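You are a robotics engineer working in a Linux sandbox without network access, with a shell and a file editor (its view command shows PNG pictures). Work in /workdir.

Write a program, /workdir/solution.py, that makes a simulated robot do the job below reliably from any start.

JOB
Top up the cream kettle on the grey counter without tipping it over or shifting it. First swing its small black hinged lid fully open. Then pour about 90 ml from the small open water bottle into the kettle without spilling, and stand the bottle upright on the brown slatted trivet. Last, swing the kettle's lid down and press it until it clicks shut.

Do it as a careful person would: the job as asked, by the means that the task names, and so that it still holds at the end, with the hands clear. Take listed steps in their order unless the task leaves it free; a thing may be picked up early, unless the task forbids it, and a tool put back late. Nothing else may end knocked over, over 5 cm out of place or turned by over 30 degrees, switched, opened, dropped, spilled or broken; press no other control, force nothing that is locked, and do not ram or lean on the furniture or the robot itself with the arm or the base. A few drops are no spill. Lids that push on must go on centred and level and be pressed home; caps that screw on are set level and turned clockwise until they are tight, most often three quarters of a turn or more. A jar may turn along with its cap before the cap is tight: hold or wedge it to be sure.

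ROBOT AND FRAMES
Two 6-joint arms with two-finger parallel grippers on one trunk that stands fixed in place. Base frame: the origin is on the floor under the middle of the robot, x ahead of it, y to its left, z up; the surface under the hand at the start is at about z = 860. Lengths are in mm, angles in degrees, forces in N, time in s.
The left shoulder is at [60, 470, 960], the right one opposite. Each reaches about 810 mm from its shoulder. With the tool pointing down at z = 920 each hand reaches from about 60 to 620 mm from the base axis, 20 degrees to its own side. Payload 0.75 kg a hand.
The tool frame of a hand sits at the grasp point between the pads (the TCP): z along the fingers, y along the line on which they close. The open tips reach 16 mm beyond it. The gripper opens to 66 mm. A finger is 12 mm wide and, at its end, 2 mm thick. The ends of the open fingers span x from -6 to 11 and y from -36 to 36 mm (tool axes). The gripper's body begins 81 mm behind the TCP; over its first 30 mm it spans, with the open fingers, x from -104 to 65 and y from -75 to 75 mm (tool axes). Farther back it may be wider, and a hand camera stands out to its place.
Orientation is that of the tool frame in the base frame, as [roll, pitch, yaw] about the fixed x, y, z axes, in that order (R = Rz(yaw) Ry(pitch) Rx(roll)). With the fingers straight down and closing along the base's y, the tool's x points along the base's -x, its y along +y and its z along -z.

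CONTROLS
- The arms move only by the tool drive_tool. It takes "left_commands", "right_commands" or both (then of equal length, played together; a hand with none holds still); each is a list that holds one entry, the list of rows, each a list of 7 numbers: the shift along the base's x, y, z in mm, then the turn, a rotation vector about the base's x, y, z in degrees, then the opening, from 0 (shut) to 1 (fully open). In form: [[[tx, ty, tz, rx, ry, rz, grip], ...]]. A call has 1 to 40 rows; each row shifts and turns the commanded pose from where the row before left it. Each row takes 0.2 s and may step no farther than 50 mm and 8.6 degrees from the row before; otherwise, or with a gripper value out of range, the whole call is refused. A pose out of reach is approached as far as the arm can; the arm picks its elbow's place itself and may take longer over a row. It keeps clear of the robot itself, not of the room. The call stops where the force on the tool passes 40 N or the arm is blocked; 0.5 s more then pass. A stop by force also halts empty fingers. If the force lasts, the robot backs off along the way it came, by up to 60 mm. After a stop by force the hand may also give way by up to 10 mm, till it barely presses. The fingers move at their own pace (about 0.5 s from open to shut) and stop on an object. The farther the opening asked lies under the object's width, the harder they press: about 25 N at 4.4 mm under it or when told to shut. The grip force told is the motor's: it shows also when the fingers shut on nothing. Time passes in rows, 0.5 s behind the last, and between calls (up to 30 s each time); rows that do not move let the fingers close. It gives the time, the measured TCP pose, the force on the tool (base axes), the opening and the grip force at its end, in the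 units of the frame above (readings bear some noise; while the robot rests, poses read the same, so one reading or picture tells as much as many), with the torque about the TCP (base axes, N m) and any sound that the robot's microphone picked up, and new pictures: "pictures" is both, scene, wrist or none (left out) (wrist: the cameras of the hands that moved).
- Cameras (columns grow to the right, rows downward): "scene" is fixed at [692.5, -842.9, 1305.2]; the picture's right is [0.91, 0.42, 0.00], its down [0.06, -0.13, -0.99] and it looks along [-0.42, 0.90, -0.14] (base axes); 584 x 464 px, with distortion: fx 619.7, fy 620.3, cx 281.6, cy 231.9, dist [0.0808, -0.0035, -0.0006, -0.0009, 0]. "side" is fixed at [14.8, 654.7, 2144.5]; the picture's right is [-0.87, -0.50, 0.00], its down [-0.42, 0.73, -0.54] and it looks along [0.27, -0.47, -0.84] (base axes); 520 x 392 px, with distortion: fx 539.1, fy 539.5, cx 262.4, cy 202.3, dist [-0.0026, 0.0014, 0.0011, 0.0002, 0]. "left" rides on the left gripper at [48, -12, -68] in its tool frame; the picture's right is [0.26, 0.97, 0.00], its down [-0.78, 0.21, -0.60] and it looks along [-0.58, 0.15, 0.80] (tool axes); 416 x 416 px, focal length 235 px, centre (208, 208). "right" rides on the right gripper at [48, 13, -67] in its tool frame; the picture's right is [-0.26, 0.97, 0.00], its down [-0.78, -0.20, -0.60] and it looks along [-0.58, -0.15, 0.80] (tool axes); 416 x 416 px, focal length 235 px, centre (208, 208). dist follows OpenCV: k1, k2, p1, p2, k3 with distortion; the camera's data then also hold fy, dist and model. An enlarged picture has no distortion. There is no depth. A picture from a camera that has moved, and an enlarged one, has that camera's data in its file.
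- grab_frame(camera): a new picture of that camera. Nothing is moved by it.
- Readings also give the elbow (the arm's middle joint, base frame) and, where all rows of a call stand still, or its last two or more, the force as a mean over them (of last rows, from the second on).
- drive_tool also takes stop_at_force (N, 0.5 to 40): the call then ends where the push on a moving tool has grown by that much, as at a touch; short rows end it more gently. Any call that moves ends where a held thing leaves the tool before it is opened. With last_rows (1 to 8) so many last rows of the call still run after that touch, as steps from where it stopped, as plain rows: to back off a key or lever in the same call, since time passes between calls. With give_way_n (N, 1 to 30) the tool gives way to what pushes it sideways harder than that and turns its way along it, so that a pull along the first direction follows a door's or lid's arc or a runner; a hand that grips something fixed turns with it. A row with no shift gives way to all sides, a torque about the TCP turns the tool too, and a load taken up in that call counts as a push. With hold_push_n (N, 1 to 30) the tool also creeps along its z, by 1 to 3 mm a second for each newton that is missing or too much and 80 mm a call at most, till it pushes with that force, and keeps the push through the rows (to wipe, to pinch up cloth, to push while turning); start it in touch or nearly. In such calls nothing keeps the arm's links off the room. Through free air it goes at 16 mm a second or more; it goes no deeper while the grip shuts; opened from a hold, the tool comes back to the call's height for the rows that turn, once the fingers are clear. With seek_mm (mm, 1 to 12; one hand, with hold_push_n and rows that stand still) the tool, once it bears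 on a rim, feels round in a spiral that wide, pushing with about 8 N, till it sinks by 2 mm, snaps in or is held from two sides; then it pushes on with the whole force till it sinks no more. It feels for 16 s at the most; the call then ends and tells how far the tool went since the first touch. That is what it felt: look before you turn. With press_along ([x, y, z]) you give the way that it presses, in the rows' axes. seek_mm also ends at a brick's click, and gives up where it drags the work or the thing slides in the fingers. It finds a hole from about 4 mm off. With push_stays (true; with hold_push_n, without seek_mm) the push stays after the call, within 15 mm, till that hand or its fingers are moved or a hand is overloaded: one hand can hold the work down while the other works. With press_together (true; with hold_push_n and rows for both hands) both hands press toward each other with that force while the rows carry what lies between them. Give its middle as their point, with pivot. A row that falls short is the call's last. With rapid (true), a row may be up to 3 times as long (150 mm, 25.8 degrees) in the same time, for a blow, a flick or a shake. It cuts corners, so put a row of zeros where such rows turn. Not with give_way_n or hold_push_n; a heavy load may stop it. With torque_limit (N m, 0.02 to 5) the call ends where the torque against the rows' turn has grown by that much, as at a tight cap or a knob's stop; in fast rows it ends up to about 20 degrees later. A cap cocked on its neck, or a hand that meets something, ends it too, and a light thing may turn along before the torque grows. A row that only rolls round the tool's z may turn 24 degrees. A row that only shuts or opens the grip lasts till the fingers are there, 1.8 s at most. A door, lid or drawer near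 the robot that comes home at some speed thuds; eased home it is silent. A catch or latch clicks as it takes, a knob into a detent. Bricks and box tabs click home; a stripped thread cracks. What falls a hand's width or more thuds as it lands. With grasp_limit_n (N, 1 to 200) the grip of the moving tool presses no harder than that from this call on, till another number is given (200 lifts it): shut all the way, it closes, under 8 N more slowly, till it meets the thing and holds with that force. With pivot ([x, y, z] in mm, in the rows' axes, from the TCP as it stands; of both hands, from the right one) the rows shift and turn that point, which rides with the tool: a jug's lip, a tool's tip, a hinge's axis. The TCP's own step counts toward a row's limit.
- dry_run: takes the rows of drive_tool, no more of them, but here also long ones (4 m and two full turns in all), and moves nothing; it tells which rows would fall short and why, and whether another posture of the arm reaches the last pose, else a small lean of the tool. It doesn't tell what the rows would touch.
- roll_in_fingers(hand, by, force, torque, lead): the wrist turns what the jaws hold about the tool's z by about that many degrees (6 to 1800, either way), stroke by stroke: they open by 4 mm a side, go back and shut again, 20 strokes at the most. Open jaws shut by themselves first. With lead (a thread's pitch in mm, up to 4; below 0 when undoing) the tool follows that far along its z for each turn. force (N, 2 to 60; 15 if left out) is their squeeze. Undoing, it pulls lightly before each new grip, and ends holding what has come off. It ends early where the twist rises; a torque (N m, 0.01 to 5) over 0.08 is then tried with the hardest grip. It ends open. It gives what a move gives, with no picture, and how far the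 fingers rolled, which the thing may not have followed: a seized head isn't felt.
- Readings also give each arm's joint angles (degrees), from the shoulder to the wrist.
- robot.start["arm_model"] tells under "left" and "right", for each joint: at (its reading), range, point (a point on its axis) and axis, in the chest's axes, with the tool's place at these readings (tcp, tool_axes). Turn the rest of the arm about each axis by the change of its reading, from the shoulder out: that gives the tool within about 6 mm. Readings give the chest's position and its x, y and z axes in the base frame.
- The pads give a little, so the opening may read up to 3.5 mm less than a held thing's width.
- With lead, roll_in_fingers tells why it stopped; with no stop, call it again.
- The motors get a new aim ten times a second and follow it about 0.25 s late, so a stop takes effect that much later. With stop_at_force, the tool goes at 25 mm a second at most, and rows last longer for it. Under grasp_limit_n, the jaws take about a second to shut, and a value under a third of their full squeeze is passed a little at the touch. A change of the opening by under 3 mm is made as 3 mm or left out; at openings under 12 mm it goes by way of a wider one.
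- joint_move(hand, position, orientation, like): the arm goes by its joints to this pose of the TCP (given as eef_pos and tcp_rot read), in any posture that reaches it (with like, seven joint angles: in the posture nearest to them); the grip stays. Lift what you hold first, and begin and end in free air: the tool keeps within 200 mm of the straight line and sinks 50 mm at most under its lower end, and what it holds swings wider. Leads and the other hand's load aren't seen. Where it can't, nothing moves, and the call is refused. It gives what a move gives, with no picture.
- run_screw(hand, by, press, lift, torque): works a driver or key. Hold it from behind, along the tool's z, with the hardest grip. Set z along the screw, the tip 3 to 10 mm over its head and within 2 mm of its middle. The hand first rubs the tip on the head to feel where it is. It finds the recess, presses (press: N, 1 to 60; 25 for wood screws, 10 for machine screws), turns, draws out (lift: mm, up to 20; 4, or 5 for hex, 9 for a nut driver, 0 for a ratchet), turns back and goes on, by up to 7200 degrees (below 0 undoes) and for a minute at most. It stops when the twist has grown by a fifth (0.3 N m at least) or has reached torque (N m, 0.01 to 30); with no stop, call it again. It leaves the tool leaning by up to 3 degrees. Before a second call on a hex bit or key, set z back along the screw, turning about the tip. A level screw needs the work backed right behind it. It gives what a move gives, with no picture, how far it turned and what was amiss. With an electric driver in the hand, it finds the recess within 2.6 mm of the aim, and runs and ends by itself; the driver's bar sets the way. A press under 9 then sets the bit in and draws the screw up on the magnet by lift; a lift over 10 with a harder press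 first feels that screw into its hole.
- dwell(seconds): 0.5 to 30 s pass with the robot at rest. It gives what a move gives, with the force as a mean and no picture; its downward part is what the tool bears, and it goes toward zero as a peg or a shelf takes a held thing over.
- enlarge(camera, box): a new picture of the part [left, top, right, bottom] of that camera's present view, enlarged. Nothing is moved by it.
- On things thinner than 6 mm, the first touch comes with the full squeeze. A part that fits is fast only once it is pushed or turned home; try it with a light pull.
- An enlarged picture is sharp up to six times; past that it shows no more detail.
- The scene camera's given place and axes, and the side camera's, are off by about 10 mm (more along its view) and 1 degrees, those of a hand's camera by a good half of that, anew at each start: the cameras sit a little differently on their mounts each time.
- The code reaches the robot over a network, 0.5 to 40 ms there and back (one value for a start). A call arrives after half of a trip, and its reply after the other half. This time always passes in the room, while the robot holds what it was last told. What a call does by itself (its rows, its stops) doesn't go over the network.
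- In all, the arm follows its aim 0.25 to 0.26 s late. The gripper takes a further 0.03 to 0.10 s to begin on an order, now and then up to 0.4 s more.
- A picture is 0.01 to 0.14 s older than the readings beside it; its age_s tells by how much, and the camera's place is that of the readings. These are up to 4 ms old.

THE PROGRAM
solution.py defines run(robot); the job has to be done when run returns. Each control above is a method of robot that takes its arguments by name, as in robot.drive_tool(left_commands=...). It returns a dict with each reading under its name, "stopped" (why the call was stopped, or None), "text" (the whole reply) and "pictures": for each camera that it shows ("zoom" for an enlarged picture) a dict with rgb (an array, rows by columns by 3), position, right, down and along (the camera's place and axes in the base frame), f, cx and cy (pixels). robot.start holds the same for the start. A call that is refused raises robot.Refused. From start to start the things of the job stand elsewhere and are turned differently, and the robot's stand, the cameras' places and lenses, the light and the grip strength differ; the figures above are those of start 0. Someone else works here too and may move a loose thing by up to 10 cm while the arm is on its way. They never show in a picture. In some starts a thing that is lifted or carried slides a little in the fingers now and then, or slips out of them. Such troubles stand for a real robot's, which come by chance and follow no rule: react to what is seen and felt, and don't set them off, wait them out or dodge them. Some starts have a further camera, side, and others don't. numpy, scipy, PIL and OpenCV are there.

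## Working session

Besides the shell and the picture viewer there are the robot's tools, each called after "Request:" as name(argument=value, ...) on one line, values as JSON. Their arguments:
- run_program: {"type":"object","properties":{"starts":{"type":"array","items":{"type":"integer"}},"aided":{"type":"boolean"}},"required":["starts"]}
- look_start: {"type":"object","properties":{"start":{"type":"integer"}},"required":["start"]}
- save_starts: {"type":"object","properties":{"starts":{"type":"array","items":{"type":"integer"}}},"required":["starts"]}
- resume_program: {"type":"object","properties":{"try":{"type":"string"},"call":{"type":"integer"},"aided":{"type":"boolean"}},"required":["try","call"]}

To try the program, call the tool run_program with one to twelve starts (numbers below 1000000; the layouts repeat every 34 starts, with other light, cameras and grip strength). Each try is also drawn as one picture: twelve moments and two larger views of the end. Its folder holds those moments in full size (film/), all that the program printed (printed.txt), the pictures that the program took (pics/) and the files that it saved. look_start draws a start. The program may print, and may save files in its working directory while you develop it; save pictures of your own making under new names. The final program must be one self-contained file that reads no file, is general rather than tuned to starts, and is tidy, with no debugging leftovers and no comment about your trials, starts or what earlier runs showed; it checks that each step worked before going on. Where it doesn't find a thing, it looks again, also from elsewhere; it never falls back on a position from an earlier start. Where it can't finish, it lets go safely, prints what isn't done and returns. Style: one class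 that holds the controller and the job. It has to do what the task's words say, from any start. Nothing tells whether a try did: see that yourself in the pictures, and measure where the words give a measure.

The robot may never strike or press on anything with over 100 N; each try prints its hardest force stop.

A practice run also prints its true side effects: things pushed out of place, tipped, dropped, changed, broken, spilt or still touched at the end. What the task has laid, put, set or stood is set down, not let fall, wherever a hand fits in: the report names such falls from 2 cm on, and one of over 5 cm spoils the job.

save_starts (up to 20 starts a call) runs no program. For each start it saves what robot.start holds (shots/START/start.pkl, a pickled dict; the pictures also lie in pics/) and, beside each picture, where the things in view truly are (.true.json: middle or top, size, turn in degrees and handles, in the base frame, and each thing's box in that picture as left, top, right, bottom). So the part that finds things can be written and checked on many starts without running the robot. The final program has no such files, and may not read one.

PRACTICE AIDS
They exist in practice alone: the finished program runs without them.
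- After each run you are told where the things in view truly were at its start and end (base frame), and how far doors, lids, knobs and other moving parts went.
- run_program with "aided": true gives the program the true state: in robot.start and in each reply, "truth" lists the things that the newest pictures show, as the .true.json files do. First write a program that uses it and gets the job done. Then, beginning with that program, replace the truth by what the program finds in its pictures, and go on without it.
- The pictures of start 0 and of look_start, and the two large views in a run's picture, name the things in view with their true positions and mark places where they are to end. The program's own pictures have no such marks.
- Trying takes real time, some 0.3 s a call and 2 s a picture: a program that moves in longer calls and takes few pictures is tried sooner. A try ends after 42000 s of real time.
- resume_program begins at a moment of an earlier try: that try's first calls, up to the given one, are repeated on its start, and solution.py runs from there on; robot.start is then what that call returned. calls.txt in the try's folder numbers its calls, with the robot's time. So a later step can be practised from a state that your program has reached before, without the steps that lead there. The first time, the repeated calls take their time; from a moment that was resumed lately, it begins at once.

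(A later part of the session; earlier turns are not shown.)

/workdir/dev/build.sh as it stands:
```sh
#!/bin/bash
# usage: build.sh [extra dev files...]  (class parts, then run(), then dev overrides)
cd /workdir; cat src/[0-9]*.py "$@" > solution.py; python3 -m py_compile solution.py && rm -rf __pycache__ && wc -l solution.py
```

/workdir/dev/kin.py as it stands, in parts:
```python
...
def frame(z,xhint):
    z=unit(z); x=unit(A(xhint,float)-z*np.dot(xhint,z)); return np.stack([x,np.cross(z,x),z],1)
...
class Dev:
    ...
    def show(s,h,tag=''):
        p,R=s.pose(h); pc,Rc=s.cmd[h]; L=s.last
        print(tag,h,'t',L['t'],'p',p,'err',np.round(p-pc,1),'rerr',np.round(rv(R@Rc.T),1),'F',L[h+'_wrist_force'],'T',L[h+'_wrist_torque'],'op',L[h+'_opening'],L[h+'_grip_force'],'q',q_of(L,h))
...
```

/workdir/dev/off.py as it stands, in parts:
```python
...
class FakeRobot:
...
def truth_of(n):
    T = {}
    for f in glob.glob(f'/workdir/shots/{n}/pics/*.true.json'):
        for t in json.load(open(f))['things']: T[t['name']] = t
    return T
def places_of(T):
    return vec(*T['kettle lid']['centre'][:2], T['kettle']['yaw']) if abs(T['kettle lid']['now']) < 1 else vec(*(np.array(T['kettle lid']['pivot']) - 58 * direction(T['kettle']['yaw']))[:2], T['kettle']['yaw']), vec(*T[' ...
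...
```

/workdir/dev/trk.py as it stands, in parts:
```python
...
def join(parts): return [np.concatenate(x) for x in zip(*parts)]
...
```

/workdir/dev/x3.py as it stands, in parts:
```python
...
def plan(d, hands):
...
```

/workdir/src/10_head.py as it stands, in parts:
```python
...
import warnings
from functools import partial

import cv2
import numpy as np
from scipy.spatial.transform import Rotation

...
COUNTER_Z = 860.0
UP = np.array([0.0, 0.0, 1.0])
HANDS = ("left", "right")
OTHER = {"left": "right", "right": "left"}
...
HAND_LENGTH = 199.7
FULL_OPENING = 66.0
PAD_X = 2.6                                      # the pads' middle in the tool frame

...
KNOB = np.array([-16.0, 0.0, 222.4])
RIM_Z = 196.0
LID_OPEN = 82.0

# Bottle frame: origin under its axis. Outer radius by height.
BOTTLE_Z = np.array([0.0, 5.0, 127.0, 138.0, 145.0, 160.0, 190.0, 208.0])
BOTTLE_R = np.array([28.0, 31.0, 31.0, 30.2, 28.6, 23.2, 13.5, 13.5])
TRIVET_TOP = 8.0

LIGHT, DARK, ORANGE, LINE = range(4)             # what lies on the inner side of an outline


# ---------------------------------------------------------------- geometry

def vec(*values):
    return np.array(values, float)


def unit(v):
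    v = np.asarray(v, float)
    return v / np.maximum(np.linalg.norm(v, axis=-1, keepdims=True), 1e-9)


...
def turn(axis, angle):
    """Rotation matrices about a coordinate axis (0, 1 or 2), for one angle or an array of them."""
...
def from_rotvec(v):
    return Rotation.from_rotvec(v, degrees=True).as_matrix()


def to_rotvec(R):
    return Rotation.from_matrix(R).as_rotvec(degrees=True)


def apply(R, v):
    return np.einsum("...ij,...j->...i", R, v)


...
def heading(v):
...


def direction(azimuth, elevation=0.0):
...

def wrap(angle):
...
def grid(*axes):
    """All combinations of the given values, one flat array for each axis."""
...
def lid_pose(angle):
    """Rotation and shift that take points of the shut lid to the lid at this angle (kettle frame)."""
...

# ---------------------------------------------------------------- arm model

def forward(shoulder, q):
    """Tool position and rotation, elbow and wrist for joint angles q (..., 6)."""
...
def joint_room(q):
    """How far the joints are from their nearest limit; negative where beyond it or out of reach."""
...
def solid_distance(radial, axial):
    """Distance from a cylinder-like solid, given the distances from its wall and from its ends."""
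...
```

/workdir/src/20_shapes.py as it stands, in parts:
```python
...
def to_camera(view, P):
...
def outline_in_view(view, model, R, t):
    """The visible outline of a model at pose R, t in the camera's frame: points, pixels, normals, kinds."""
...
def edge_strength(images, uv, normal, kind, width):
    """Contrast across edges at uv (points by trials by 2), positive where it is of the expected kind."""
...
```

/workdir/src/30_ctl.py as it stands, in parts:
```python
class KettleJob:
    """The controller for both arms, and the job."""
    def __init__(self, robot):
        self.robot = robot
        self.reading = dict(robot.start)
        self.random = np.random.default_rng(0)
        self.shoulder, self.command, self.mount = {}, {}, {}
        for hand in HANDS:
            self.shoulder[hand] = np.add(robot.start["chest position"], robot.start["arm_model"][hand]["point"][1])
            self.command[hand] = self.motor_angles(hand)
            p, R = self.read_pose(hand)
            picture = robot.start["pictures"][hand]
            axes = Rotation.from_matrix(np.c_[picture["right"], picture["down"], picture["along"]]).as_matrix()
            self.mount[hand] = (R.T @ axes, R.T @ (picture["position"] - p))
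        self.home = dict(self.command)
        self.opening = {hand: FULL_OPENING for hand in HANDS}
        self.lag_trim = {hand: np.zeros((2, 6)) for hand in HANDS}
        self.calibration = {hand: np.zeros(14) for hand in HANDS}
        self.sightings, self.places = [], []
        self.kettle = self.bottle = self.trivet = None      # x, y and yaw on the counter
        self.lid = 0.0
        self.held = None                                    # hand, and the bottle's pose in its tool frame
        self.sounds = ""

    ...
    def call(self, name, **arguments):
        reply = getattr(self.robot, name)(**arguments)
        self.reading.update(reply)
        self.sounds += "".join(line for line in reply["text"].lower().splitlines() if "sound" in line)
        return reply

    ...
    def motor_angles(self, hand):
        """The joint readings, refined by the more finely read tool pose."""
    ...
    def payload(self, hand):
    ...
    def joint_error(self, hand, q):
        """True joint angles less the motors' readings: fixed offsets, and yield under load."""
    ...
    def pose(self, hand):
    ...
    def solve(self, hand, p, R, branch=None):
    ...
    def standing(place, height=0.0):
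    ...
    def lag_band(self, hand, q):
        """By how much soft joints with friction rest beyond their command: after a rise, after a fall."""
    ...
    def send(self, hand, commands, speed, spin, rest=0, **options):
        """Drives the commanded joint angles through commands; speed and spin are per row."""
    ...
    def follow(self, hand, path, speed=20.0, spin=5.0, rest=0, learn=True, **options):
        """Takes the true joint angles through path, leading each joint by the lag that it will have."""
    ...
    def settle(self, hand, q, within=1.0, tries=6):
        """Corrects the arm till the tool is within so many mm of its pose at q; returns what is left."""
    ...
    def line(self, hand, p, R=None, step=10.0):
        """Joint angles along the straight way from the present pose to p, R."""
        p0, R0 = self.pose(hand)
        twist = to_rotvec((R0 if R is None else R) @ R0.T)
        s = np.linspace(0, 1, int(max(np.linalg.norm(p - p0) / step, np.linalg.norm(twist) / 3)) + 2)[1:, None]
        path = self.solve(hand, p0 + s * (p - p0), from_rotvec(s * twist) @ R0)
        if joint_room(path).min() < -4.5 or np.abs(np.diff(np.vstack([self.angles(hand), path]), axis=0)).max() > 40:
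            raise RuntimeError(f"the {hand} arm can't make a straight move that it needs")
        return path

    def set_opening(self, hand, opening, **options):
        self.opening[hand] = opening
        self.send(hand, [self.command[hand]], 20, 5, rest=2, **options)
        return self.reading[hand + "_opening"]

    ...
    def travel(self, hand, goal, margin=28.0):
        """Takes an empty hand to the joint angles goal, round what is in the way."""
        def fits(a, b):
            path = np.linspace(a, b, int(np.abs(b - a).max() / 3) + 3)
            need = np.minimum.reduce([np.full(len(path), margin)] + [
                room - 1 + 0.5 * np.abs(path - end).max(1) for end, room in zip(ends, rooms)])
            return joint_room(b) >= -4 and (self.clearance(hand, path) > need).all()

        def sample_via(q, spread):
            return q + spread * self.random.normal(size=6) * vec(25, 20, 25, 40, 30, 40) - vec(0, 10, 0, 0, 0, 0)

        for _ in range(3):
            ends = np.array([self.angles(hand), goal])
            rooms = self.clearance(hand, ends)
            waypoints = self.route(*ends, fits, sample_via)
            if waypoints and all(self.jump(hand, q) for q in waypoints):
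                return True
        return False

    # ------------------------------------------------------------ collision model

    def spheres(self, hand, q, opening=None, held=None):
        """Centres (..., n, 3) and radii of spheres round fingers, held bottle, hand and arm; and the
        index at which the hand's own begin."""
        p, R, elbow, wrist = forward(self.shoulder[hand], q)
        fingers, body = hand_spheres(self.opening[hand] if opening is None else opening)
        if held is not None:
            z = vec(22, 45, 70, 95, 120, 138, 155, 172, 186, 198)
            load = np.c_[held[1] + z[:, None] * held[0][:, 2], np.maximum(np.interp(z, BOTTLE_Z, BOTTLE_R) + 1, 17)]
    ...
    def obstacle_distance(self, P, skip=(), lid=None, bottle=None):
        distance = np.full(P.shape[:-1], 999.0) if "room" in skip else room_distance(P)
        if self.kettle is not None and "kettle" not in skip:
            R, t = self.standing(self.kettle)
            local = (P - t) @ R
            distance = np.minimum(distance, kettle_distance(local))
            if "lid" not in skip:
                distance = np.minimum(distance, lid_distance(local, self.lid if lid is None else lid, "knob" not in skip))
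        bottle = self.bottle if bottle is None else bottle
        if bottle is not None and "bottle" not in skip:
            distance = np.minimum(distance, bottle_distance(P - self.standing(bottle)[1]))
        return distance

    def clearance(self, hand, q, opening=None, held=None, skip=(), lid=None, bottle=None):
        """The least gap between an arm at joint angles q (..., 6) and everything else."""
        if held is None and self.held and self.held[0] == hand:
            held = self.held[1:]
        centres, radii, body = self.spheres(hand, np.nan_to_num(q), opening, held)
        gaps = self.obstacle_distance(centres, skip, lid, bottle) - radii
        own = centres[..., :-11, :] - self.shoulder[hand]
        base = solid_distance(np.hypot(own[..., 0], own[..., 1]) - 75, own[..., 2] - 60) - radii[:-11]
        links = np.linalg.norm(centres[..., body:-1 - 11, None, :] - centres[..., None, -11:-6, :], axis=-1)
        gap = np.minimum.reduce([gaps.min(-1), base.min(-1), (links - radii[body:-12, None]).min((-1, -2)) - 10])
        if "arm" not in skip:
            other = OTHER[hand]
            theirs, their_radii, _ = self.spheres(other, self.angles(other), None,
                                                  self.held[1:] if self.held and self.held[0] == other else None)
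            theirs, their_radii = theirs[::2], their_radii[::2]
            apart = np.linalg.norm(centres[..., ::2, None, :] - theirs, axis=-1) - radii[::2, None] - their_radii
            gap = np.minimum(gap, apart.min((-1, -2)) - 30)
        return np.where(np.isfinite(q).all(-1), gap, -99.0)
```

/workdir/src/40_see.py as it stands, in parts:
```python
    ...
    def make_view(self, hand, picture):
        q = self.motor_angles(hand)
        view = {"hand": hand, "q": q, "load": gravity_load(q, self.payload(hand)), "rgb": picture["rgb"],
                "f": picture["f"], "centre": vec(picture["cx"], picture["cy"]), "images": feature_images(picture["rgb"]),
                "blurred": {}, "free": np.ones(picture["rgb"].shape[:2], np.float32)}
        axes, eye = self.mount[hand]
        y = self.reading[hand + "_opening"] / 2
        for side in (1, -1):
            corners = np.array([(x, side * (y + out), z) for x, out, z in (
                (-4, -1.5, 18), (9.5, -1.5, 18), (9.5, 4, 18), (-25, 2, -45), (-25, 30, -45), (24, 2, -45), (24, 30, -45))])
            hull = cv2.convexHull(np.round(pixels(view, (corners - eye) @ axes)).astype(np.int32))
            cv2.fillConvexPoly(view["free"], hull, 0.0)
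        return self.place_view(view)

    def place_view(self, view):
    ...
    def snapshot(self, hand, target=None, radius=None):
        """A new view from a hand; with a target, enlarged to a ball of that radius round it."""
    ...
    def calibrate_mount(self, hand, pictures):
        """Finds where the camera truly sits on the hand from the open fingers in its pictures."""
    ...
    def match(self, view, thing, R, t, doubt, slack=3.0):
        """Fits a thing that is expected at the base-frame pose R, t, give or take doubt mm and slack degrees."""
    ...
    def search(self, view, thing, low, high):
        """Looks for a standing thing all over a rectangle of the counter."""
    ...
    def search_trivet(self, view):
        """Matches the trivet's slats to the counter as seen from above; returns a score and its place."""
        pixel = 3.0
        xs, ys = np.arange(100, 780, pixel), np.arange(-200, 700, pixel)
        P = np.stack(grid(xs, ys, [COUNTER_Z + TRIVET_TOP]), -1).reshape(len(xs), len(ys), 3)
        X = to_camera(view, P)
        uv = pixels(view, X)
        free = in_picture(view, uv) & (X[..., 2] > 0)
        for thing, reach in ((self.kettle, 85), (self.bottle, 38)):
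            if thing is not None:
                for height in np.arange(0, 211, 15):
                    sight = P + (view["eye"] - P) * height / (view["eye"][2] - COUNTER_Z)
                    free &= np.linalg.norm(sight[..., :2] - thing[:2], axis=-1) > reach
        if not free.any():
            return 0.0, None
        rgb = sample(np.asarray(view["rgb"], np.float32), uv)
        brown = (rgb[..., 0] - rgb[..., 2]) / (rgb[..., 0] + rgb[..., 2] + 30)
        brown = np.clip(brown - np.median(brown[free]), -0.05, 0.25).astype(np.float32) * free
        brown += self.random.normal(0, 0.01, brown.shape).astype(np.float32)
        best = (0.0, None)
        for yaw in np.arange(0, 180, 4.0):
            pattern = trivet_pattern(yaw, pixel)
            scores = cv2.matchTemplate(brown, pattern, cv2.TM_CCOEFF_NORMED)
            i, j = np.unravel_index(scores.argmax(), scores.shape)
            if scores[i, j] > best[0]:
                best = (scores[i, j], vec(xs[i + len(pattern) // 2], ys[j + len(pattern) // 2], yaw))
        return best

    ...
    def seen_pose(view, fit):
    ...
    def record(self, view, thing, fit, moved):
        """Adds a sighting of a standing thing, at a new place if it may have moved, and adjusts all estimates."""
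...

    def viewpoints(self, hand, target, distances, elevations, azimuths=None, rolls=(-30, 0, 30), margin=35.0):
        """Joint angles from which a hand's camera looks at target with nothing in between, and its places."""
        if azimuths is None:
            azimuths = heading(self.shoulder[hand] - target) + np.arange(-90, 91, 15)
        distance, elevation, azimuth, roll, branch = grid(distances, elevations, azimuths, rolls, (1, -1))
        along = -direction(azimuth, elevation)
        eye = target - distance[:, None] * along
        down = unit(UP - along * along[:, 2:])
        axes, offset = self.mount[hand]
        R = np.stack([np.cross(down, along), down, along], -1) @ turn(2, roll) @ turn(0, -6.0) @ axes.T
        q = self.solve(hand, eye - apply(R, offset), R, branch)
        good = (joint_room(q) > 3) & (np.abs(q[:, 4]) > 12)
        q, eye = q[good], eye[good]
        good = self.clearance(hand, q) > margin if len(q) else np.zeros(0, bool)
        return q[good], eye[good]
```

```bash
cd /workdir; python3 - <<'EOF'
s=open('src/10_head.py').read()
s=s.replace('''FULL_OPENING = 66.0
''','''SOFTNESS = np.array([1.33, 0.215, 0.25, 5.7, 1.55, 5.7])   # of the joints, degrees per N m
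FULL_OPENING = 66.0
''')
s=s.replace('''LID_OPEN = 82.0
''','''LID_AJAR = 2.8                                   # resting on its catch
LID_OPEN = 82.0
''')
s=s.replace('''TRIVET_TOP = 8.0
''','''TRIVET_TOP = 8.0

WORK_AREA = ((250, -420), (720, 540))
''')
s=s.replace('''# ---------------------------------------------------------------- geometry
''','''class Trouble(Exception):
    """A step of the job can't be done."""


# ---------------------------------------------------------------- geometry
''')
open('src/10_head.py','w').write(s)

s=open('src/30_ctl.py').read()
s=s.replace('''        self.sightings, self.places = [], []
''','''        self.sightings, self.places = [], []
        self.visited = {hand: [] for hand in HANDS}
''')
s=s.replace('''        self.sounds += "".join(line for line in reply["text"].lower().splitlines() if "sound" in line)
''','''        self.heard += reply["text"].lower()
''').replace('self.sounds = ""','self.heard = ""')
s=s.replace('''                q = self.motor_angles(hand)
                self.command[hand] = q - self.lag_band(hand, q).mean(0)
''','''                self.command[hand] = self.motor_angles(hand)
''')
s=s.replace('raise RuntimeError(','raise Trouble(')
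s=s.replace('''    def set_opening(''','''    def glide(self, hand, p, R=None, speed=12.0, within=None):
        """A straight move, corrected at its end if within (mm) is given."""
        path = self.line(hand, p, R)
        stopped = self.follow(hand, path, speed)
        if within and not stopped:
            self.settle(hand, path[-1], within)
        return stopped

    def bear(self, hand, q, rate, wrench):
        """Commands the angles q, reached in the sense of rate, so that the tool exerts a wrench (N, N m)."""
        p, R = forward(self.shoulder[hand], q + np.vstack([np.zeros(6), 0.01 * np.eye(6)]))[:2]
        J = np.c_[(p[1:] - p[0]) / 1000, np.radians(to_rotvec(R[1:] @ R[0].T))] / math.radians(0.01)
        band = self.lag_band(hand, q)
        lag = band.mean(0) - np.clip(rate / 0.1, -1, 1) * (band[1] - band[0]) / 2
        return self.send(hand, [q - self.joint_error(hand, q) - lag + SOFTNESS * (J @ wrench)], 20, 5)

    def relax(self, hand):
        """Takes the load off the tool, leaving it where it is."""
        q = self.motor_angles(hand)
        self.send(hand, [q - np.clip(q - self.command[hand], *self.lag_band(hand, q))], 20, 5)

    def set_opening(''')
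s=s.replace('''        for _ in range(3):
            ends =''','''        for _ in range(3 * bool(joint_room(goal) > -4)):
            ends =''')
s=s.replace('''    # ------------------------------------------------------------ collision model
''','''    def park(self, hand):
        if np.abs(self.motor_angles(hand) - self.home[hand]).max() > 10 and not self.travel(hand, self.home[hand]):
            raise Trouble(f"the {hand} arm finds no way out")

    # ------------------------------------------------------------ collision model
''')
s=s.replace('''        if self.kettle is not None and "kettle" not in skip:''','''        if "room" not in skip and (self.kettle is None or self.bottle is None and not self.held):
            distance = np.minimum(distance, solid_distance(np.maximum(260 - P[..., 0], np.abs(P[..., 1]) - 440), P[..., 2] - 1085))
        if self.kettle is not None and "kettle" not in skip:''')
s=s.replace('''        if "arm" not in skip:
            other = OTHER[hand]
            theirs, their_radii, _ = self.spheres(other, self.angles(other), None,
                                                  self.held[1:] if self.held and self.held[0] == other else None)
            theirs, their_radii = theirs[::2], their_radii[::2]
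            apart = np.linalg.norm(centres[..., ::2, None, :] - theirs, axis=-1) - radii[::2, None] - their_radii
            gap = np.minimum(gap, apart.min((-1, -2)) - 30)
''','''        if "arm" not in skip:
            apart = self.arm_distance(OTHER[hand], centres[..., ::2, :]) - radii[::2]
            gap = np.minimum(gap, apart.min(-1) - 30)
''')
s=s.replace('''    def clearance(self''','''    def arm_distance(self, hand, P, loaded=True):
        """Distance of points from an arm as it stands, and from what it holds."""
        held = self.held[1:] if loaded and self.held and self.held[0] == hand else None
        centres, radii, _ = self.spheres(hand, self.angles(hand), None, held)
        chosen = (radii > 10) | (np.arange(len(radii)) % 3 == 0)
        return (cdist(P.reshape(-1, 3), centres[chosen]) - radii[chosen]).min(-1).reshape(P.shape[:-1])

    def clearance(self''')
open('src/30_ctl.py','w').write(s)
s=open('src/10_head.py').read()
s=s.replace('from scipy.spatial.transform','from scipy.spatial.distance import cdist\nfrom scipy.spatial.transform')
open('src/10_head.py','w').write(s)

s=open('src/40_see.py').read()
s=s[:s.index('    def viewpoints')].rstrip()+'\n'
s=s.replace('''        for thing, reach in ((self.kettle, 85), (self.bottle, 38)):
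            if thing is not None:
                for height in np.arange(0, 211, 15):
                    sight = P + (view["eye"] - P) * height / (view["eye"][2] - COUNTER_Z)
                    free &= np.linalg.norm(sight[..., :2] - thing[:2], axis=-1) > reach
''','''        hidden = self.sight_gap(view["hand"], view["eye"], P[::4, ::4], loaded=True) < 8
        free &= ~np.kron(hidden, np.ones((4, 4), bool))[:len(xs), :len(ys)]
''')
open('src/40_see.py','w').write(s)
EOF
cat > src/45_find.py <<'EOF'

    # ------------------------------------------------------------ finding the things

    def sight_gap(self, hand, eye, target, skip=(), loaded=False):
        """By how much the lines from a hand's camera to target miss the things and the other arm."""
        P = (target + 0 * eye)[..., None, :] + (eye - target)[..., None, :] * np.linspace(0.02, 0.9, 26)[:, None]
        return np.minimum(self.obstacle_distance(P, skip + ("room",)), self.arm_distance(OTHER[hand], P, loaded)).min(-1)

    def look_at(self, hand, target, distances, elevations, skip=(), rolls=(-40, 0, 40), liking=None, novelty=1.0):
        """Takes a hand to a new place from which its camera sees target; liking rates the camera's places."""
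        distance, elevation, azimuth, roll, branch = grid(distances, elevations, np.arange(0, 360, 12), rolls, (1, -1))
        along = -direction(azimuth, elevation)
        eye = target - distance[:, None] * along
        down = unit(UP - along * along[:, 2:])
        axes, offset = self.mount[hand]
        R = np.stack([np.cross(down, along), down, along], -1) @ turn(2, roll) @ turn(0, -12.0) @ axes.T
        q = self.solve(hand, eye - apply(R, offset), R, branch)
        good = (joint_room(q) > 4) & (np.abs(q[:, 4]) > 12) & (q[:, 2] > 45)
        q, eye = q[good], eye[good]
        if not len(q):
            return False
        merit = (np.minimum(self.sight_gap(hand, eye, target, skip), 60) + (liking(eye) if liking else 0)
                 - 0.04 * np.abs(q - self.angles(hand)).sum(1))
        if self.visited[hand]:
            weights = vec(1, 1, 1, 0.7, 1, 0.4)
            merit += novelty * 0.6 * np.minimum(cdist(q * weights, self.visited[hand] * weights).min(1), 80)
        order = np.argsort(-merit)[:250]
        for i in order[self.clearance(hand, q[order]) > 38][:3]:
            if self.travel(hand, q[i]):
                self.visited[hand].append(q[i])
                return True
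        return False

    def sight(self, view, thing, doubt=15.0, reach=120.0):
        """Finds a standing thing where it was, or up to reach from there; returns its pose as seen."""
        place = getattr(self, thing)
        R, t = self.standing(place)
        fits = [self.match(view, thing, R, t, doubt)]
        if reach and not (fits[0] and fits[0]["quality"] > 0.7):
            fits.append(self.search(view, thing, place[:2] - reach, place[:2] + reach))
        fits = [fit for fit in fits if fit]
        if not fits:
            return None
        fit = max(fits, key=lambda fit: fit["support"] * fit["quality"] * (1.25 if fit is fits[0] else 1))
        R, seen = self.seen_pose(view, fit)
        self.record(view, thing, fit, np.linalg.norm((R @ fit["middle"] + seen - t)[:2]) > doubt + 5)
        return self.seen_pose(view, fit)

    def locate(self, hand, thing):
        """Looks at a standing thing again, from elsewhere till it is found."""
        for attempt in range(5):
            if self.look_at(hand, self.standing(getattr(self, thing), 120)[1], (300, 380, 480), (25, 40, 55), (thing,)):
                if self.sight(self.snapshot(hand), thing, reach=120 + 60 * attempt):
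                    return
        raise Trouble(f"the {thing} is no longer to be seen")

    def scan(self, hand, targets):
        """Views of parts of the counter, from above."""
        for x, y in targets:
            if self.look_at(hand, vec(x, y, COUNTER_Z + 90), (420, 500), (42, 52, 62), rolls=(-15, 0, 15)):
                yield self.snapshot(hand)

    def find_kettle(self, hand):
        """Finds the kettle and calibrates the arm on it; its turn is the one that most views agree on."""
        for view in self.scan(hand, ((490, -150), (560, -250), (450, -50), (500, 100), (500, -150), (420, -280))):
            seen = [(view, self.search(view, "kettle", *WORK_AREA))]
            if not seen[0][1]:
                continue
            t = self.seen_pose(*seen[0])[1]
            for rolls in ((-50, 50), (150, 210), (-60, 0, 60), (130, 180, 230), (-50, 0, 50)):
                if self.look_at(hand, np.r_[t[:2], COUNTER_Z + 150], (260, 330, 400), (25, 40, 55, 68), rolls=rolls):
                    view = self.snapshot(hand)
                    seen.append((view, self.search(view, "kettle", t[:2] - 30, t[:2] + 30)))
            seen = [(view, fit) for view, fit in seen if fit]
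            yaws = np.array([heading(self.seen_pose(view, fit)[0][:, 0]) for view, fit in seen])
            agree = np.abs(wrap(yaws - yaws[:, None])) < 8
            chosen = agree[np.argmax(agree @ [fit["support"] for _, fit in seen])]
            if chosen.sum() >= 3:
                for i in np.flatnonzero(chosen):
                    self.record(seen[i][0], "kettle", seen[i][1], False)
                for i in np.flatnonzero(~chosen):
                    self.sight(self.place_view(seen[i][0]), "kettle", 25, 0)
                return
        raise Trouble("the kettle was not found")

    def calibrate_on(self, hand, thing, count):
        """More views of a thing whose place is known, to calibrate an arm."""
        target = self.standing(getattr(self, thing), 140)[1]
        for rolls in ((0,), (-60, 60), (150, 210), (-50, 0, 50), (130, 180, 230), (-50, 0, 50))[:count]:
            if self.look_at(hand, target, (280, 360, 450, 560), (20, 32, 45, 60), (thing,), rolls):
                view = self.snapshot(hand)
                known = sum(s["view"]["hand"] == hand for s in self.sightings)
                self.sight(view, thing, 70 if known < 3 else 30, 40)

    def find_bottle(self, hand):
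        for view in self.scan(hand, ((500, 150), (520, 0), (520, 330), (400, 100), (600, 150), (500, -120))):
            fit = self.search(view, "bottle", *WORK_AREA)
            if fit and fit["support"] > 60:
                R, t = self.seen_pose(view, fit)
                if self.look_at(hand, t + 130 * UP, (300, 360), (30, 42, 55)):
                    second = self.snapshot(hand)
                    again = self.match(second, "bottle", np.eye(3), np.r_[t[:2], COUNTER_Z], 25)
                    if again and again["quality"] > 0.6:
                        self.record(second, "bottle", again, True)
                        self.record(view, "bottle", fit, False)
                        return
        raise Trouble("the bottle was not found")

    def find_trivet(self, hand):
        targets = ((400, 250), (400, 120), (360, 400), (480, 250), (450, 0))
        for x, y in ([self.trivet[:2]] * 2 if self.trivet is not None else []) + list(targets):
            if self.look_at(hand, vec(x, y, COUNTER_Z), (380, 460, 560, 660), (35, 48, 60, 72), rolls=(-25, 0, 25), novelty=0.4):
                score, place = self.search_trivet(self.snapshot(hand))
                if score > 0.55:
                    self.trivet = place
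                    return
        raise Trouble("the trivet was not found")

    def survey(self):
        for hand in HANDS:
            pictures = [self.robot.start["pictures"][hand]]
            while not self.calibrate_mount(hand, pictures) and len(pictures) < 5:
                self.look_at(hand, vec(420, 0.6 * self.shoulder[hand][1], COUNTER_Z), (420,), (50, 70))
                pictures.append(self.snapshot(hand)["picture"])
        self.find_kettle("right")
        self.park("right")
        self.calibrate_on("left", "kettle", 4)
        self.find_bottle("left")
        self.find_trivet("left")
        self.calibrate_on("left", "bottle", 3)
        self.park("left")

    def close_in(self, hand, thing, grip, away, standoffs):
        """Approaches a grip (point, tool axes, its hold on the point, wrist branch; in the thing's frame)
        and looks from each stand-off. Returns by how much the point lies off its estimate, or None, with
        the hand drawn back, if the thing isn't seen where it was."""
        point, axes, hold, branch = grip
        planned, shift = getattr(self, thing), 0.0

        def pose_at(distance):
            R, t = self.standing(getattr(self, thing))
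            return R @ (point + distance * away - axes @ hold) + t + shift, R @ axes

        first = pose_at(standoffs[0])
        if not self.travel(hand, self.solve(hand, *first, branch), 20):
            return None
        for distance in standoffs:
            self.glide(hand, *pose_at(distance), within=2.0)
            seen = self.sight(self.snapshot(hand), thing, 22 if distance == standoffs[0] else 10, 0)
            change = getattr(self, thing) - planned
            if seen is None or np.linalg.norm(change[:2]) > 25 or abs(wrap(change[2])) > 12:
                self.glide(hand, *first)
                return None
            R, t = self.standing(getattr(self, thing))
            shift = seen[0] @ (point if thing == "kettle" else point[2] * UP) + seen[1] - R @ point - t
        return shift
EOF
sed -i 's/view = {"hand": hand, "q": q, "load": gravity_load(q, self.payload(hand)), "rgb": picture\["rgb"\],/view = {"hand": hand, "q": q, "load": gravity_load(q, self.payload(hand)), "picture": picture, "rgb": picture["rgb"],/' src/40_see.py
cat > src/50_lid.py <<'EOF'

    # ------------------------------------------------------------ the lid

    def feasible(self, q):
        """Whether paths of joint angles (..., steps, 6) keep off limits, wrist flips and a stretched arm."""
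        with np.errstate(invalid="ignore"):
            return ((joint_room(q).min(-1) > 3) & (np.abs(q[..., 4]).min(-1) > 10) & (q[..., 2].min(-1) > 42)
                    & (np.abs(np.diff(q, axis=-2)).max((-1, -2)) < 45))

    @staticmethod
    def strain(q):
        """A cost for paths that stretch the arm or come near its limits."""
        return (0.8 * np.maximum(80 - q[..., 2].min(-1), 0) + np.maximum(14 - joint_room(q).min(-1), 0)
                + np.maximum(20 - np.abs(q[..., 4]).min(-1), 0))

    def body_gap(self, hand, q, lid=None):
        """The least gap between the things and an arm at q, fingers apart."""
        centres, radii, body = self.spheres(hand, q, LID_GRIP_OPENING)
        return (self.obstacle_distance(centres[..., body:, :], lid=lid) - radii[body:]).min()

    def plan_lever(self, tried):
        R, t = self.standing(self.kettle)
        plans = []
        for hand, azimuth, branch in product(HANDS, range(-180, 180, 5), (1, -1)):
            axes, hold, lever = lever_grip(azimuth)
            away = unit(UP - 0.5 * axes[:, 2])
            Rs = R @ turn(1, vec(0, 0, 0, 0, 12)) @ axes
            q = self.solve(hand, (KNOB + vec(90, 60, 30, -3, 5)[:, None] * away) @ R.T + t - apply(Rs, hold), Rs, branch)
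            if self.feasible(q) and (gap := self.body_gap(hand, q)) > 7:
                cost = (self.strain(q) - lever - min(gap, 20) + 30 * math.sin(math.radians(azimuth)) ** 2
                        + 0.15 * abs(q[3, 4]) + 15 * sum(h == hand and abs(wrap(a - azimuth)) < 15 for h, a in tried))
                plans.append((cost, hand, azimuth, (KNOB, axes, hold, branch), away))
        if not plans:
            raise Trouble("no hand can get at the lid's knob")
        return min(plans, key=lambda plan: plan[0])[1:]

    def pinch_knob(self, hand):
        return 11 < self.set_opening(hand, 0) < 28

    def leave_knob(self, hand, away, distance=70.0):
        self.relax(hand)
        self.set_opening(hand, LID_GRIP_OPENING)
        self.glide(hand, self.pose(hand)[0] + distance * self.standing(self.kettle)[0] @ away)
        self.set_opening(hand, FULL_OPENING)

    def unlatch(self, tried):
        """Prises the lid off its catch. A plain pull would tip the light kettle, so the fingers pinch the
        knob, bear on the lid behind it and lever it up."""
        hand, azimuth, grip, away = self.plan_lever(tried)
        tried.append((hand, azimuth))
        self.park(OTHER[hand])
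        shift = self.close_in(hand, "kettle", grip, away, (90, 35))
        if shift is None:
            return hand
        (R, t), (_, axes, hold, _) = self.standing(self.kettle), grip
        p = R @ (KNOB - axes @ hold) + t + shift
        self.set_opening(hand, LID_GRIP_OPENING)
        self.glide(hand, p + 12 * UP, R @ axes, within=1.5)
        self.follow(hand, self.line(hand, p - 4 * UP, R @ axes, 4), 5, learn=False)
        if self.pinch_knob(hand):
            p, start = self.pose(hand)
            knob = first = p + start @ hold
            lowest = knob[2]
            for step in range(1, 13):
                turned = from_rotvec(1.2 * vec(step - 1, step)[:, None] * R[:, 1]) @ start
                before, q = self.solve(hand, np.r_[first[:2], knob[2]] - turned @ hold, turned)
                force = vec(-min(0.4 * step, 1.2), 0, np.interp(step, (4, 12), (-2, 2)))
                if joint_room(q) < -4 or self.bear(hand, q, q - before, np.r_[R @ force, min(0.15 * step, 0.6) * R[:, 1]]):
                    break
                p, now = self.pose(hand)
                knob = p + now @ hold
                lowest = min(lowest, knob[2])
                if knob[2] > lowest + 3:
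                    self.relax(hand)
                    self.glide(hand, p + 4 * UP, from_rotvec(2 * R[:, 1]) @ now)
                    break
        self.leave_knob(hand, away)
        return hand

    def plan_swing(self, start, end, tried):
        """A pinch on the knob that can take the lid from one angle to another. The pads stay square to
        the lid, and the tool may pivot about them on the way."""
        R, t = self.standing(self.kettle)
        s = np.linspace(0, 1, 9)
        angles = start + s * (end - start)
        azimuth, first, last, branch = grid(np.arange(0, 360, 10), np.arange(-80, 81, 10), np.arange(-80, 81, 10), (1, -1))
        axes, knob = knob_grip(angles, azimuth[:, None], first[:, None] + s * (last - first)[:, None])
        away = unit(0.5 * lid_pose(angles[[0, -1]])[0][..., 2] - axes[:, [0, -1], :, 2])
        steps = np.r_[0, 0, np.arange(9), 8]
        P = (knob - apply(axes, KNOB_HOLD))[:, steps]
        P[:, :2] += vec(70, 35)[:, None] * away[:, :1]
        P[:, -1] += 40 * away[:, 1]
        plans = []
        for hand in HANDS:
            q = self.solve(hand, P @ R.T + t, R @ axes[:, steps], branch[:, None])
            cost = (self.strain(q) + 0.4 * np.maximum(np.maximum(np.abs(first), np.abs(last)) - 50, 0)
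                    + 0.05 * np.abs(last - first) + 0.5 * np.clip(first, -10, 60)
                    + 0.02 * np.abs(np.diff(q, axis=1)).sum((1, 2)))
            for h, a in tried:
                cost += 15 * (h == hand) * (np.abs(wrap(azimuth - a)) < 25)
            good = np.flatnonzero(self.feasible(q))
            for i in good[np.argsort(cost[good])][:600]:
                if all(self.body_gap(hand, q[i, k], angles[steps[k]]) > 12
                       and self.clearance(hand, q[i, k], LID_GRIP_OPENING, skip=("lid", "arm")) > 5 for k in (2, 10, 0, 11, 4, 6, 8)):
                    plans.append((cost[i], hand, azimuth[i], (first[i], last[i]), branch[i], away[i]))
                    break
        if not plans:
            raise Trouble("no hand can swing the lid")
        return min(plans, key=lambda plan: plan[0])[1:]

    def swing_lid(self, end, tried):
        """Takes the lid by its knob to the angle end; down on its catch, it is pressed home as well."""
        start = self.lid
        hand, azimuth, leans, branch, away = self.plan_swing(start, end, tried)
        tried.append((hand, azimuth))
        self.park(OTHER[hand])
        axes, knob = knob_grip(np.linspace(start, end, 28), azimuth, np.linspace(*leans, 28))
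        shift = self.close_in(hand, "kettle", (knob[0], axes[0], KNOB_HOLD, branch), away[0], (70, 35))
        if shift is None:
            return hand
        R, t = self.standing(self.kettle)
        P, axes = (knob - apply(axes, KNOB_HOLD)) @ R.T + t + shift, R @ axes
        self.set_opening(hand, LID_GRIP_OPENING)
        self.glide(hand, P[0] + 10 * R @ away[0], axes[0], within=1.5)
        self.glide(hand, P[0], axes[0], 5, within=1.5)
        path = self.solve(hand, P, axes)
        if joint_room(path).min() < -4 or not self.pinch_knob(hand) or self.follow(hand, path[1:], 6, learn=False):
            self.leave_knob(hand, away[0])
            return hand
        self.lid = float(np.clip(end, 0, LID_OPEN))
        if end < start:
            self.press_home(hand)
        self.leave_knob(hand, away[1], 40)
        return hand

    def press_home(self, hand):
        """Presses down on the pinched knob, harder step by step, till the catch clicks."""
        level, R = self.pose(hand)
        for force in range(3, 28, 3):
            if "click" in self.heard:
                return
            p = np.r_[level[:2], self.pose(hand)[0][2]]
            before, q = self.solve(hand, p - vec(0, 1.5)[:, None] * UP, R)
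            if self.bear(hand, q, q - before, vec(0, 0, -force, 0, 0, 0)):
                return

    def measure_lid(self, hand):
        """Reads the lid's angle from an enlarged picture taken from beside the hinge's axis."""
        for attempt in range(4):
            R, t = self.standing(self.kettle)
            if self.look_at(hand, t + 190 * UP, (260, 330, 420), (18, 28), ("kettle",), novelty=0.3 * attempt,
                            liking=lambda eye: 25 * np.abs(unit(eye - t) @ R[:, 1]) - 10 * unit(eye - t) @ R[:, 0]):
                view = self.snapshot(hand, t + 160 * UP, 200)
                expected, self.lid = self.lid, None
                seen = self.sight(view, "kettle")
                self.lid = expected
                if seen:
                    score, angle = lid_in_view(view, view["axes"].T @ seen[0], to_camera(view, seen[1]))
                    if score > 0.3:
                        return angle
        raise Trouble("the lid can't be made out")

    def open_lid(self):
        levers, swings = [], []
        hand = "right"
        for _ in range(8):
            if self.lid == 0:
                hand = self.unlatch(levers)
            else:
                hand = self.swing_lid(LID_OPEN + 1 + len(swings), swings)
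            angle = self.measure_lid(hand)
            self.lid = LID_OPEN if angle > 70 else LID_AJAR if angle > LID_AJAR / 2 else 0.0
            if self.lid == LID_OPEN:
                return self.park(hand)
        raise Trouble("the lid would not open")

    def close_lid(self):
        swings = []
        for _ in range(5):
            self.heard = ""
            hand = self.swing_lid(LID_AJAR - 1, swings)
            clicked = "click" in self.heard
            angle = self.measure_lid(hand)
            self.lid = LID_OPEN if angle > 70 else 0.0 if clicked or angle < LID_AJAR / 4 else LID_AJAR
            if self.lid == 0:
                return self.park(hand)
        raise Trouble("the lid would not click shut")
EOF
python3 - <<'EOF'
s=open('/workdir/src/10_head.py').read()
s=s.replace('from functools import partial\n','from functools import partial\nfrom itertools import product\n')
s=s.replace('''LID_OPEN = 82.0
''','''LID_OPEN = 82.0
LID_GRIP_OPENING = 42.0
KNOB_HOLD = np.array([PAD_X, 0.0, 8.5])          # where a pinched knob lies in the tool frame
''')
s=s.replace('''# ---------------------------------------------------------------- arm model
''','''def knob_grip(angle, azimuth, lean):
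    """Tool axes, and the knob's place, for a pinch that leans from the lid's normal (kettle frame)."""
    R, t = lid_pose(angle)
    return R @ turn(2, azimuth) @ turn(1, 180.0 - lean), apply(R, KNOB) + t


def lever_grip(azimuth):
    """A pinch with the fingers' edges lying on the shut lid: tool axes (kettle frame), the knob's
    place in the tool frame, and how far behind the knob the fingers bear."""
    axes = turn(1, 6.0) @ turn(2, azimuth) @ turn(1, 108.7) @ turn(2, 180.0)
    back, side = grid(np.arange(0, 66, 3), (1, -1))
    edges = np.c_[-2.27 - 0.339 * back, side * (11.4 + 0.088 * back), 16.66 - back]
    hold = vec(PAD_X, 0, -9 if abs(azimuth) < 110 else 1)
    for _ in range(3):
        P = KNOB + (edges - hold) @ axes.T
        gaps = P[:, 2] - 209 + 8 * (np.hypot(P[:, 0], P[:, 1]) / 58) ** 2
        hold[0] += gaps.min() / axes[2, 0]
    return axes, hold, P[gaps.argmin(), 0] - KNOB[0]


# ---------------------------------------------------------------- arm model
''')
open('/workdir/src/10_head.py','w').write(s)
s=open('/workdir/src/20_shapes.py').read()
s+='''

def lid_in_view(view, R, t):
    """The score and angle of the lid's best match, for a kettle at pose R, t in the camera's frame."""
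    results = []
    for angle in np.r_[np.arange(-1.5, 5, 0.25), np.arange(76, 87, 1.0)]:
        X, uv, normal, kind = outline_in_view(view, partial(lid_outline, angle=angle), R, t)
        strength = edge_strength(view["images"], uv[:, None], normal, kind, 1.5) if len(X) else np.zeros(1)
        results.append((np.tanh(strength / 25).sum() / max(len(X), 12), angle))
    return max(results)
'''
open('/workdir/src/20_shapes.py','w').write(s)
EOF
cat > /tmp/p4.py <<'EOF'
exec(open('/workdir/dev/off.py').read()); import time
for n in range(34):
    d=KettleJob(FakeRobot(n)); d.kettle,d.bottle,d.trivet=places_of(truth_of(n)); out=[]; t0=time.time()
    for f in (lambda: d.plan_lever([])[:2], lambda: d.plan_swing(2.8,83,[])[:4], lambda: d.plan_swing(82,1.8,[])[:4]):
        try: r=f(); out.append(r[0][0]+' '+' '.join(str(np.array(x).astype(int)) for x in r[1:]))
        except Trouble: out.append('NONE')
    print(n,' | '.join(out),end=' ;; ' if n%2==0 else '\n')
print(time.time()-t0)
EOF
python3 /tmp/p4.py
```

```text
Traceback (most recent call last):
  File "/tmp/p4.py", line 5, in <module>
    try: r=f(); out.append(r[0][0]+' '+' '.join(str(np.array(x).astype(int)) for x in r[1:]))
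           ~^^
  File "/tmp/p4.py", line 4, in <lambda>
    for f in (lambda: d.plan_lever([])[:2], lambda: d.plan_swing(2.8,83,[])[:4], lambda: d.plan_swing(82,1.8,[])[:4]):
                                                    ~~~~~~~~~~~~^^^^^^^^^^^
  File "<string>", line 1240, in plan_swing
ValueError: operands could not be broadcast together with shapes (2,3) (2,20808,3) 
```

```bash
cd /workdir; sed -i 's/away = unit(0.5 \* lid_pose(angles\[\[0, -1\]\])\[0\]\[..., 2\] - axes\[:, \[0, -1\], :, 2\])/away = unit(0.5 * lid_pose(angles[::8])[0][..., 2] - axes[:, ::8, :, 2])/' src/50_lid.py; python3 /tmp/p4.py
```

```text
0 r 15 | l 60 [-80 -80] -1 | l 60 [-80 -80] -1 ;; 1 r -130 | r 330 [-60 -20] 1 | r 180 [-30  50] 1
2 r -45 | r 80 [-50 -50] 1 | r 80 [-50 -50] 1 ;; 3 NONE | r 60 [-70 -70] 1 | r 190 [-20  50] 1
4 r -120 | r 20 [-50   0] 1 | r 30 [-10 -50] 1 ;; 5 r 5 | NONE | NONE
6 r 130 | r 320 [-50 -20] 1 | r 320 [-20 -50] 1 ;; 7 r -15 | r 70 [-70 -70] 1 | r 70 [-70 -70] 1
8 r -10 | l 80 [-80 -80] 1 | l 80 [-80 -80] 1 ;; 9 r 30 | r 290 [-40 -40] 1 | r 290 [-40 -40] 1
10 r -25 | r 60 [-80 -80] 1 | r 60 [-80 -80] 1 ;; 11 r 0 | NONE | NONE
12 r -125 | r 60 [-70 -70] 1 | r 210 [-10  60] 1 ;; 13 r -125 | r 350 [-40  30] -1 | r 170 [-30  40] -1
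14 r -125 | r 340 [-50  20] 1 | r 180 [-30  50] 1 ;; 15 l 15 | r 320 [-50 -10] -1 | r 320 [-10 -50] 1
16 r -125 | r 60 [-70 -70] 1 | r 210 [-10  60] 1 ;; 17 l -20 | r 290 [-80 -80] 1 | r 280 [-80 -80] -1
18 r -35 | l 230 [70 10] 1 | l 230 [10 70] 1 ;; 19 r -125 | r 40 [-40 -20] 1 | r 120 [-50 -50] 1
20 r -5 | NONE | NONE ;; 21 r 130 | r 340 [-50  20] 1 | r 180 [-30  50] 1
22 r 125 | r 340 [-50  10] -1 | r 150 [-10  50] 1 ;; 23 l 125 | l 300 [-60 -60] 1 | r 210 [-10  60] 1
24 l 10 | r 340 [-50   0] -1 | r 330 [-10 -50] 1 ;; 25 r -20 | r 90 [-80 -80] -1 | r 90 [-80 -80] -1
26 r 130 | r 30 [-70 -20] 1 | r 180 [-30  50] 1 ;; 27 r -120 | r 30 [-60 -10] -1 | r 30 [-10 -60] 1
28 l 35 | r 300 [-80 -80] 1 | r 150 [-10  60] 1 ;; 29 r -50 | r 80 [-80 -80] -1 | r 80 [-80 -80] -1
30 r 10 | NONE | NONE ;; 31 r -15 | r 70 [-50 -50] 1 | r 80 [-50 -50] 1
32 r -5 | l 70 [-60 -60] 1 | l 60 [-70 -70] 1 ;; 33 r -15 | l 80 [-80 -80] 1 | l 80 [-80 -80] 1
0.9956972599029541
```

```bash
cd /workdir; sed -i 's/(q\[..., 2\].min(-1) > 42)/(q[..., 2].min(-1) > 36)/; s/vec(90, 60, 30, -3, 5)/vec(75, 55, 30, -3, 5)/; s/away, (90, 35))/away, (75, 35))/' src/50_lid.py
cat > dev/dbg.py <<'EOF'


import pickle, sys, time, traceback
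np.set_printoptions(suppress=True, linewidth=200, precision=1)
class Dev(KettleJob):
    def __init__(self, robot):
        self.log = []; self.trace = []; self.txt = open('dev.txt', 'w'); self.ncall = 0; self.tag = ''
        super().__init__(robot)
        self.T = {}
        for t in robot.start.get('truth', []): self.T.setdefault(t['name'], t)
        self.K0 = None
    def say(self, *a): print('[%d]' % self.ncall, *[('%.2f' % x if isinstance(x, (float, np.floating)) else x) for x in a], file=self.txt, flush=True)
    def call(self, name, **k):
        self.ncall += 1
        try: r = super().call(name, **k)
        except self.robot.Refused as e:
            self.say('REFUSED', name, str(e)[:150]); raise
        if r['stopped']: self.say('STOP', name, r['stopped'])
        for l in r['text'].splitlines():
            if not l.startswith(('t:', 'left', 'right', 'chest', 'taken', 'stop')) and l.strip(): self.say('TEXT', l[:200])
        for t in r.get('truth') or []: self.T[t['name']] = t
        return r
    def send(self, hand, commands, *a, **k):
        r = super().send(hand, commands, *a, **k)
        self.trace.append(dict(n=self.ncall, t=self.reading['t'], hand=hand, cmd=self.command[hand].copy(), q=self.motor_angles(hand), pose=self.pose(hand), F=self.reading[hand + '_wrist_force'], T=self.reading[hand + '_wrist_torque'], tag=self.tag, stopped=r, payload=self.payload(hand), op=self.reading[hand + '_opening']))
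        return r
    def make_view(self, hand, picture):
        v = super().make_view(hand, picture)
        self.log.append(dict(n=self.ncall, t=self.reading['t'], pic=picture, view={k: x for k, x in v.items() if k not in ('images', 'free', 'rgb', 'blurred', 'picture')}, mount=self.mount[hand], op=self.reading[hand + '_opening'],
            T={k: self.T.get(k) for k in ('kettle', 'kettle lid', 'small water bottle', 'metal trivet')}, kettle=self.kettle, bottle=self.bottle, trivet=self.trivet, lid=self.lid, held=self.held, tag=self.tag, poses={h: self.pose(h) for h in HANDS}))
        return v
    def true_places(self):
        T = self.T; g = lambda n, f: f(T[n]) if n in T else vec(0, 0, 0)
        return (g('kettle', lambda t: vec(*(np.array(t['centre'][:2]) - 28.5 * direction(t['yaw'])[:2]), t['yaw'])), g('small water bottle', lambda t: vec(*t['centre'][:2], 0)), g('metal trivet', lambda t: vec(*t['centre'][:2], t['yaw'])))
    def state(self, h):
        r = self.reading
        return 'F %s T %s op %.1f gf %.1f' % (r[h + '_wrist_force'], r[h + '_wrist_torque'], r[h + '_opening'], r[h + '_grip_force'])
    def truth(self):
        if 'kettle' not in self.T: return ''
        K = self.true_places()[0]
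        if self.K0 is None: self.K0 = K
        return 'TRUE lid %.1f kshift %s tilt %.0f' % (self.T.get('kettle lid', {}).get('now', -9), K - self.K0, self.T['kettle']['tilt'])
    def save(self): pickle.dump(self.log, open('log.pkl', 'wb')); pickle.dump(self.trace, open('trace.pkl', 'wb'))
    def store(self):
        keys = ('command', 'mount', 'home', 'opening', 'lag_trim', 'calibration', 'sightings', 'places', 'visited', 'kettle', 'bottle', 'trivet', 'lid', 'held', 'K0', 'T', 'ncall', 'shoulder')
        pickle.dump({k: getattr(self, k) for k in keys}, open('state%d.pkl' % self.ncall, 'wb')); self.say('STORED')
    def record(self, view, thing, fit, moved):
        R, t = self.seen_pose(view, fit); before = getattr(self, thing); super().record(view, thing, fit, moved)
        self.say(' rec', view['hand'][0], thing[0], 'q%.2f/%d' % (fit['quality'], fit['support']), 'mis %.0f' % self.sightings[-1]['misfit'], 'pre', '' if before is None else (R @ fit['middle'] + t - self.standing(before, fit['middle'][2])[1]).round(), 'err', getattr(self, thing) - self.true_places()[thing == 'bottle'] if self.T else '', 'MOVED' * bool(moved))
def traced(name, show=lambda self, a, r: r):
    def f(self, *a, **k):
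        old, self.tag = self.tag, name if name not in ('sight', 'look_at', 'travel', 'pinch_knob') else self.tag
        try: r = getattr(KettleJob, name)(self, *a, **k)
        finally: self.tag = old
        s = show(self, a, r)
        if s is not None: self.say(name, *(s if isinstance(s, tuple) else (s,)))
        return r
    if hasattr(KettleJob, name): setattr(Dev, name, f)
traced('sight', lambda s, a, r: 'FAILED' if r is None else None)
traced('look_at', lambda s, a, r: None if r else 'FAILED')
traced('travel', lambda s, a, r: None if r else 'FAILED')
traced('search_trivet', lambda s, a, r: (r[0], r[1] if r[1] is None else r[1] - s.true_places()[2]))
traced('calibrate_mount', lambda s, a, r: None if r else 'FAILED')
traced('close_in', lambda s, a, r: 'NONE' if r is None else r)
traced('plan_lever', lambda s, a, r: r[:2])
traced('plan_swing', lambda s, a, r: (r[0], r[1], np.array(r[2]), r[3]))
traced('pinch_knob', lambda s, a, r: s.state(a[0]))
traced('measure_lid', lambda s, a, r: (r, s.truth()))
traced('survey', lambda s, a, r: (s.calibration['left'][:6], s.calibration['right'][:6], s.truth()))
for n in ('unlatch', 'swing_lid', 'press_home'): traced(n, lambda s, a, r: None)
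EOF
cat > dev/x4.py <<'EOF'
def run(robot):
    d = Dev(robot)
    try:
        d.survey(); d.store(); d.open_lid(); d.store(); d.close_lid()
    except Exception: d.say(traceback.format_exc()[-700:])
    finally: d.save()
EOF
dev/build.sh dev/dbg.py dev/x4.py; python3 /tmp/p4.py | grep -n NONE
```

```text
1415 solution.py
2:2 r -45 | r 80 [-50 -50] 1 | r 80 [-50 -50] 1 ;; 3 NONE | r 60 [-70 -70] 1 | r 190 [-20  50] 1
3:4 r -120 | r 20 [-50   0] 1 | r 30 [-10 -50] 1 ;; 5 r 5 | NONE | NONE
6:10 r -20 | r 60 [-80 -80] 1 | r 60 [-80 -80] 1 ;; 11 r 0 | NONE | NONE
11:20 r -5 | NONE | NONE ;; 21 r 130 | r 340 [-50  20] 1 | r 180 [-30  50] 1
16:30 r 10 | NONE | NONE ;; 31 r -15 | r 70 [-50 -50] 1 | r 80 [-50 -50] 1
```

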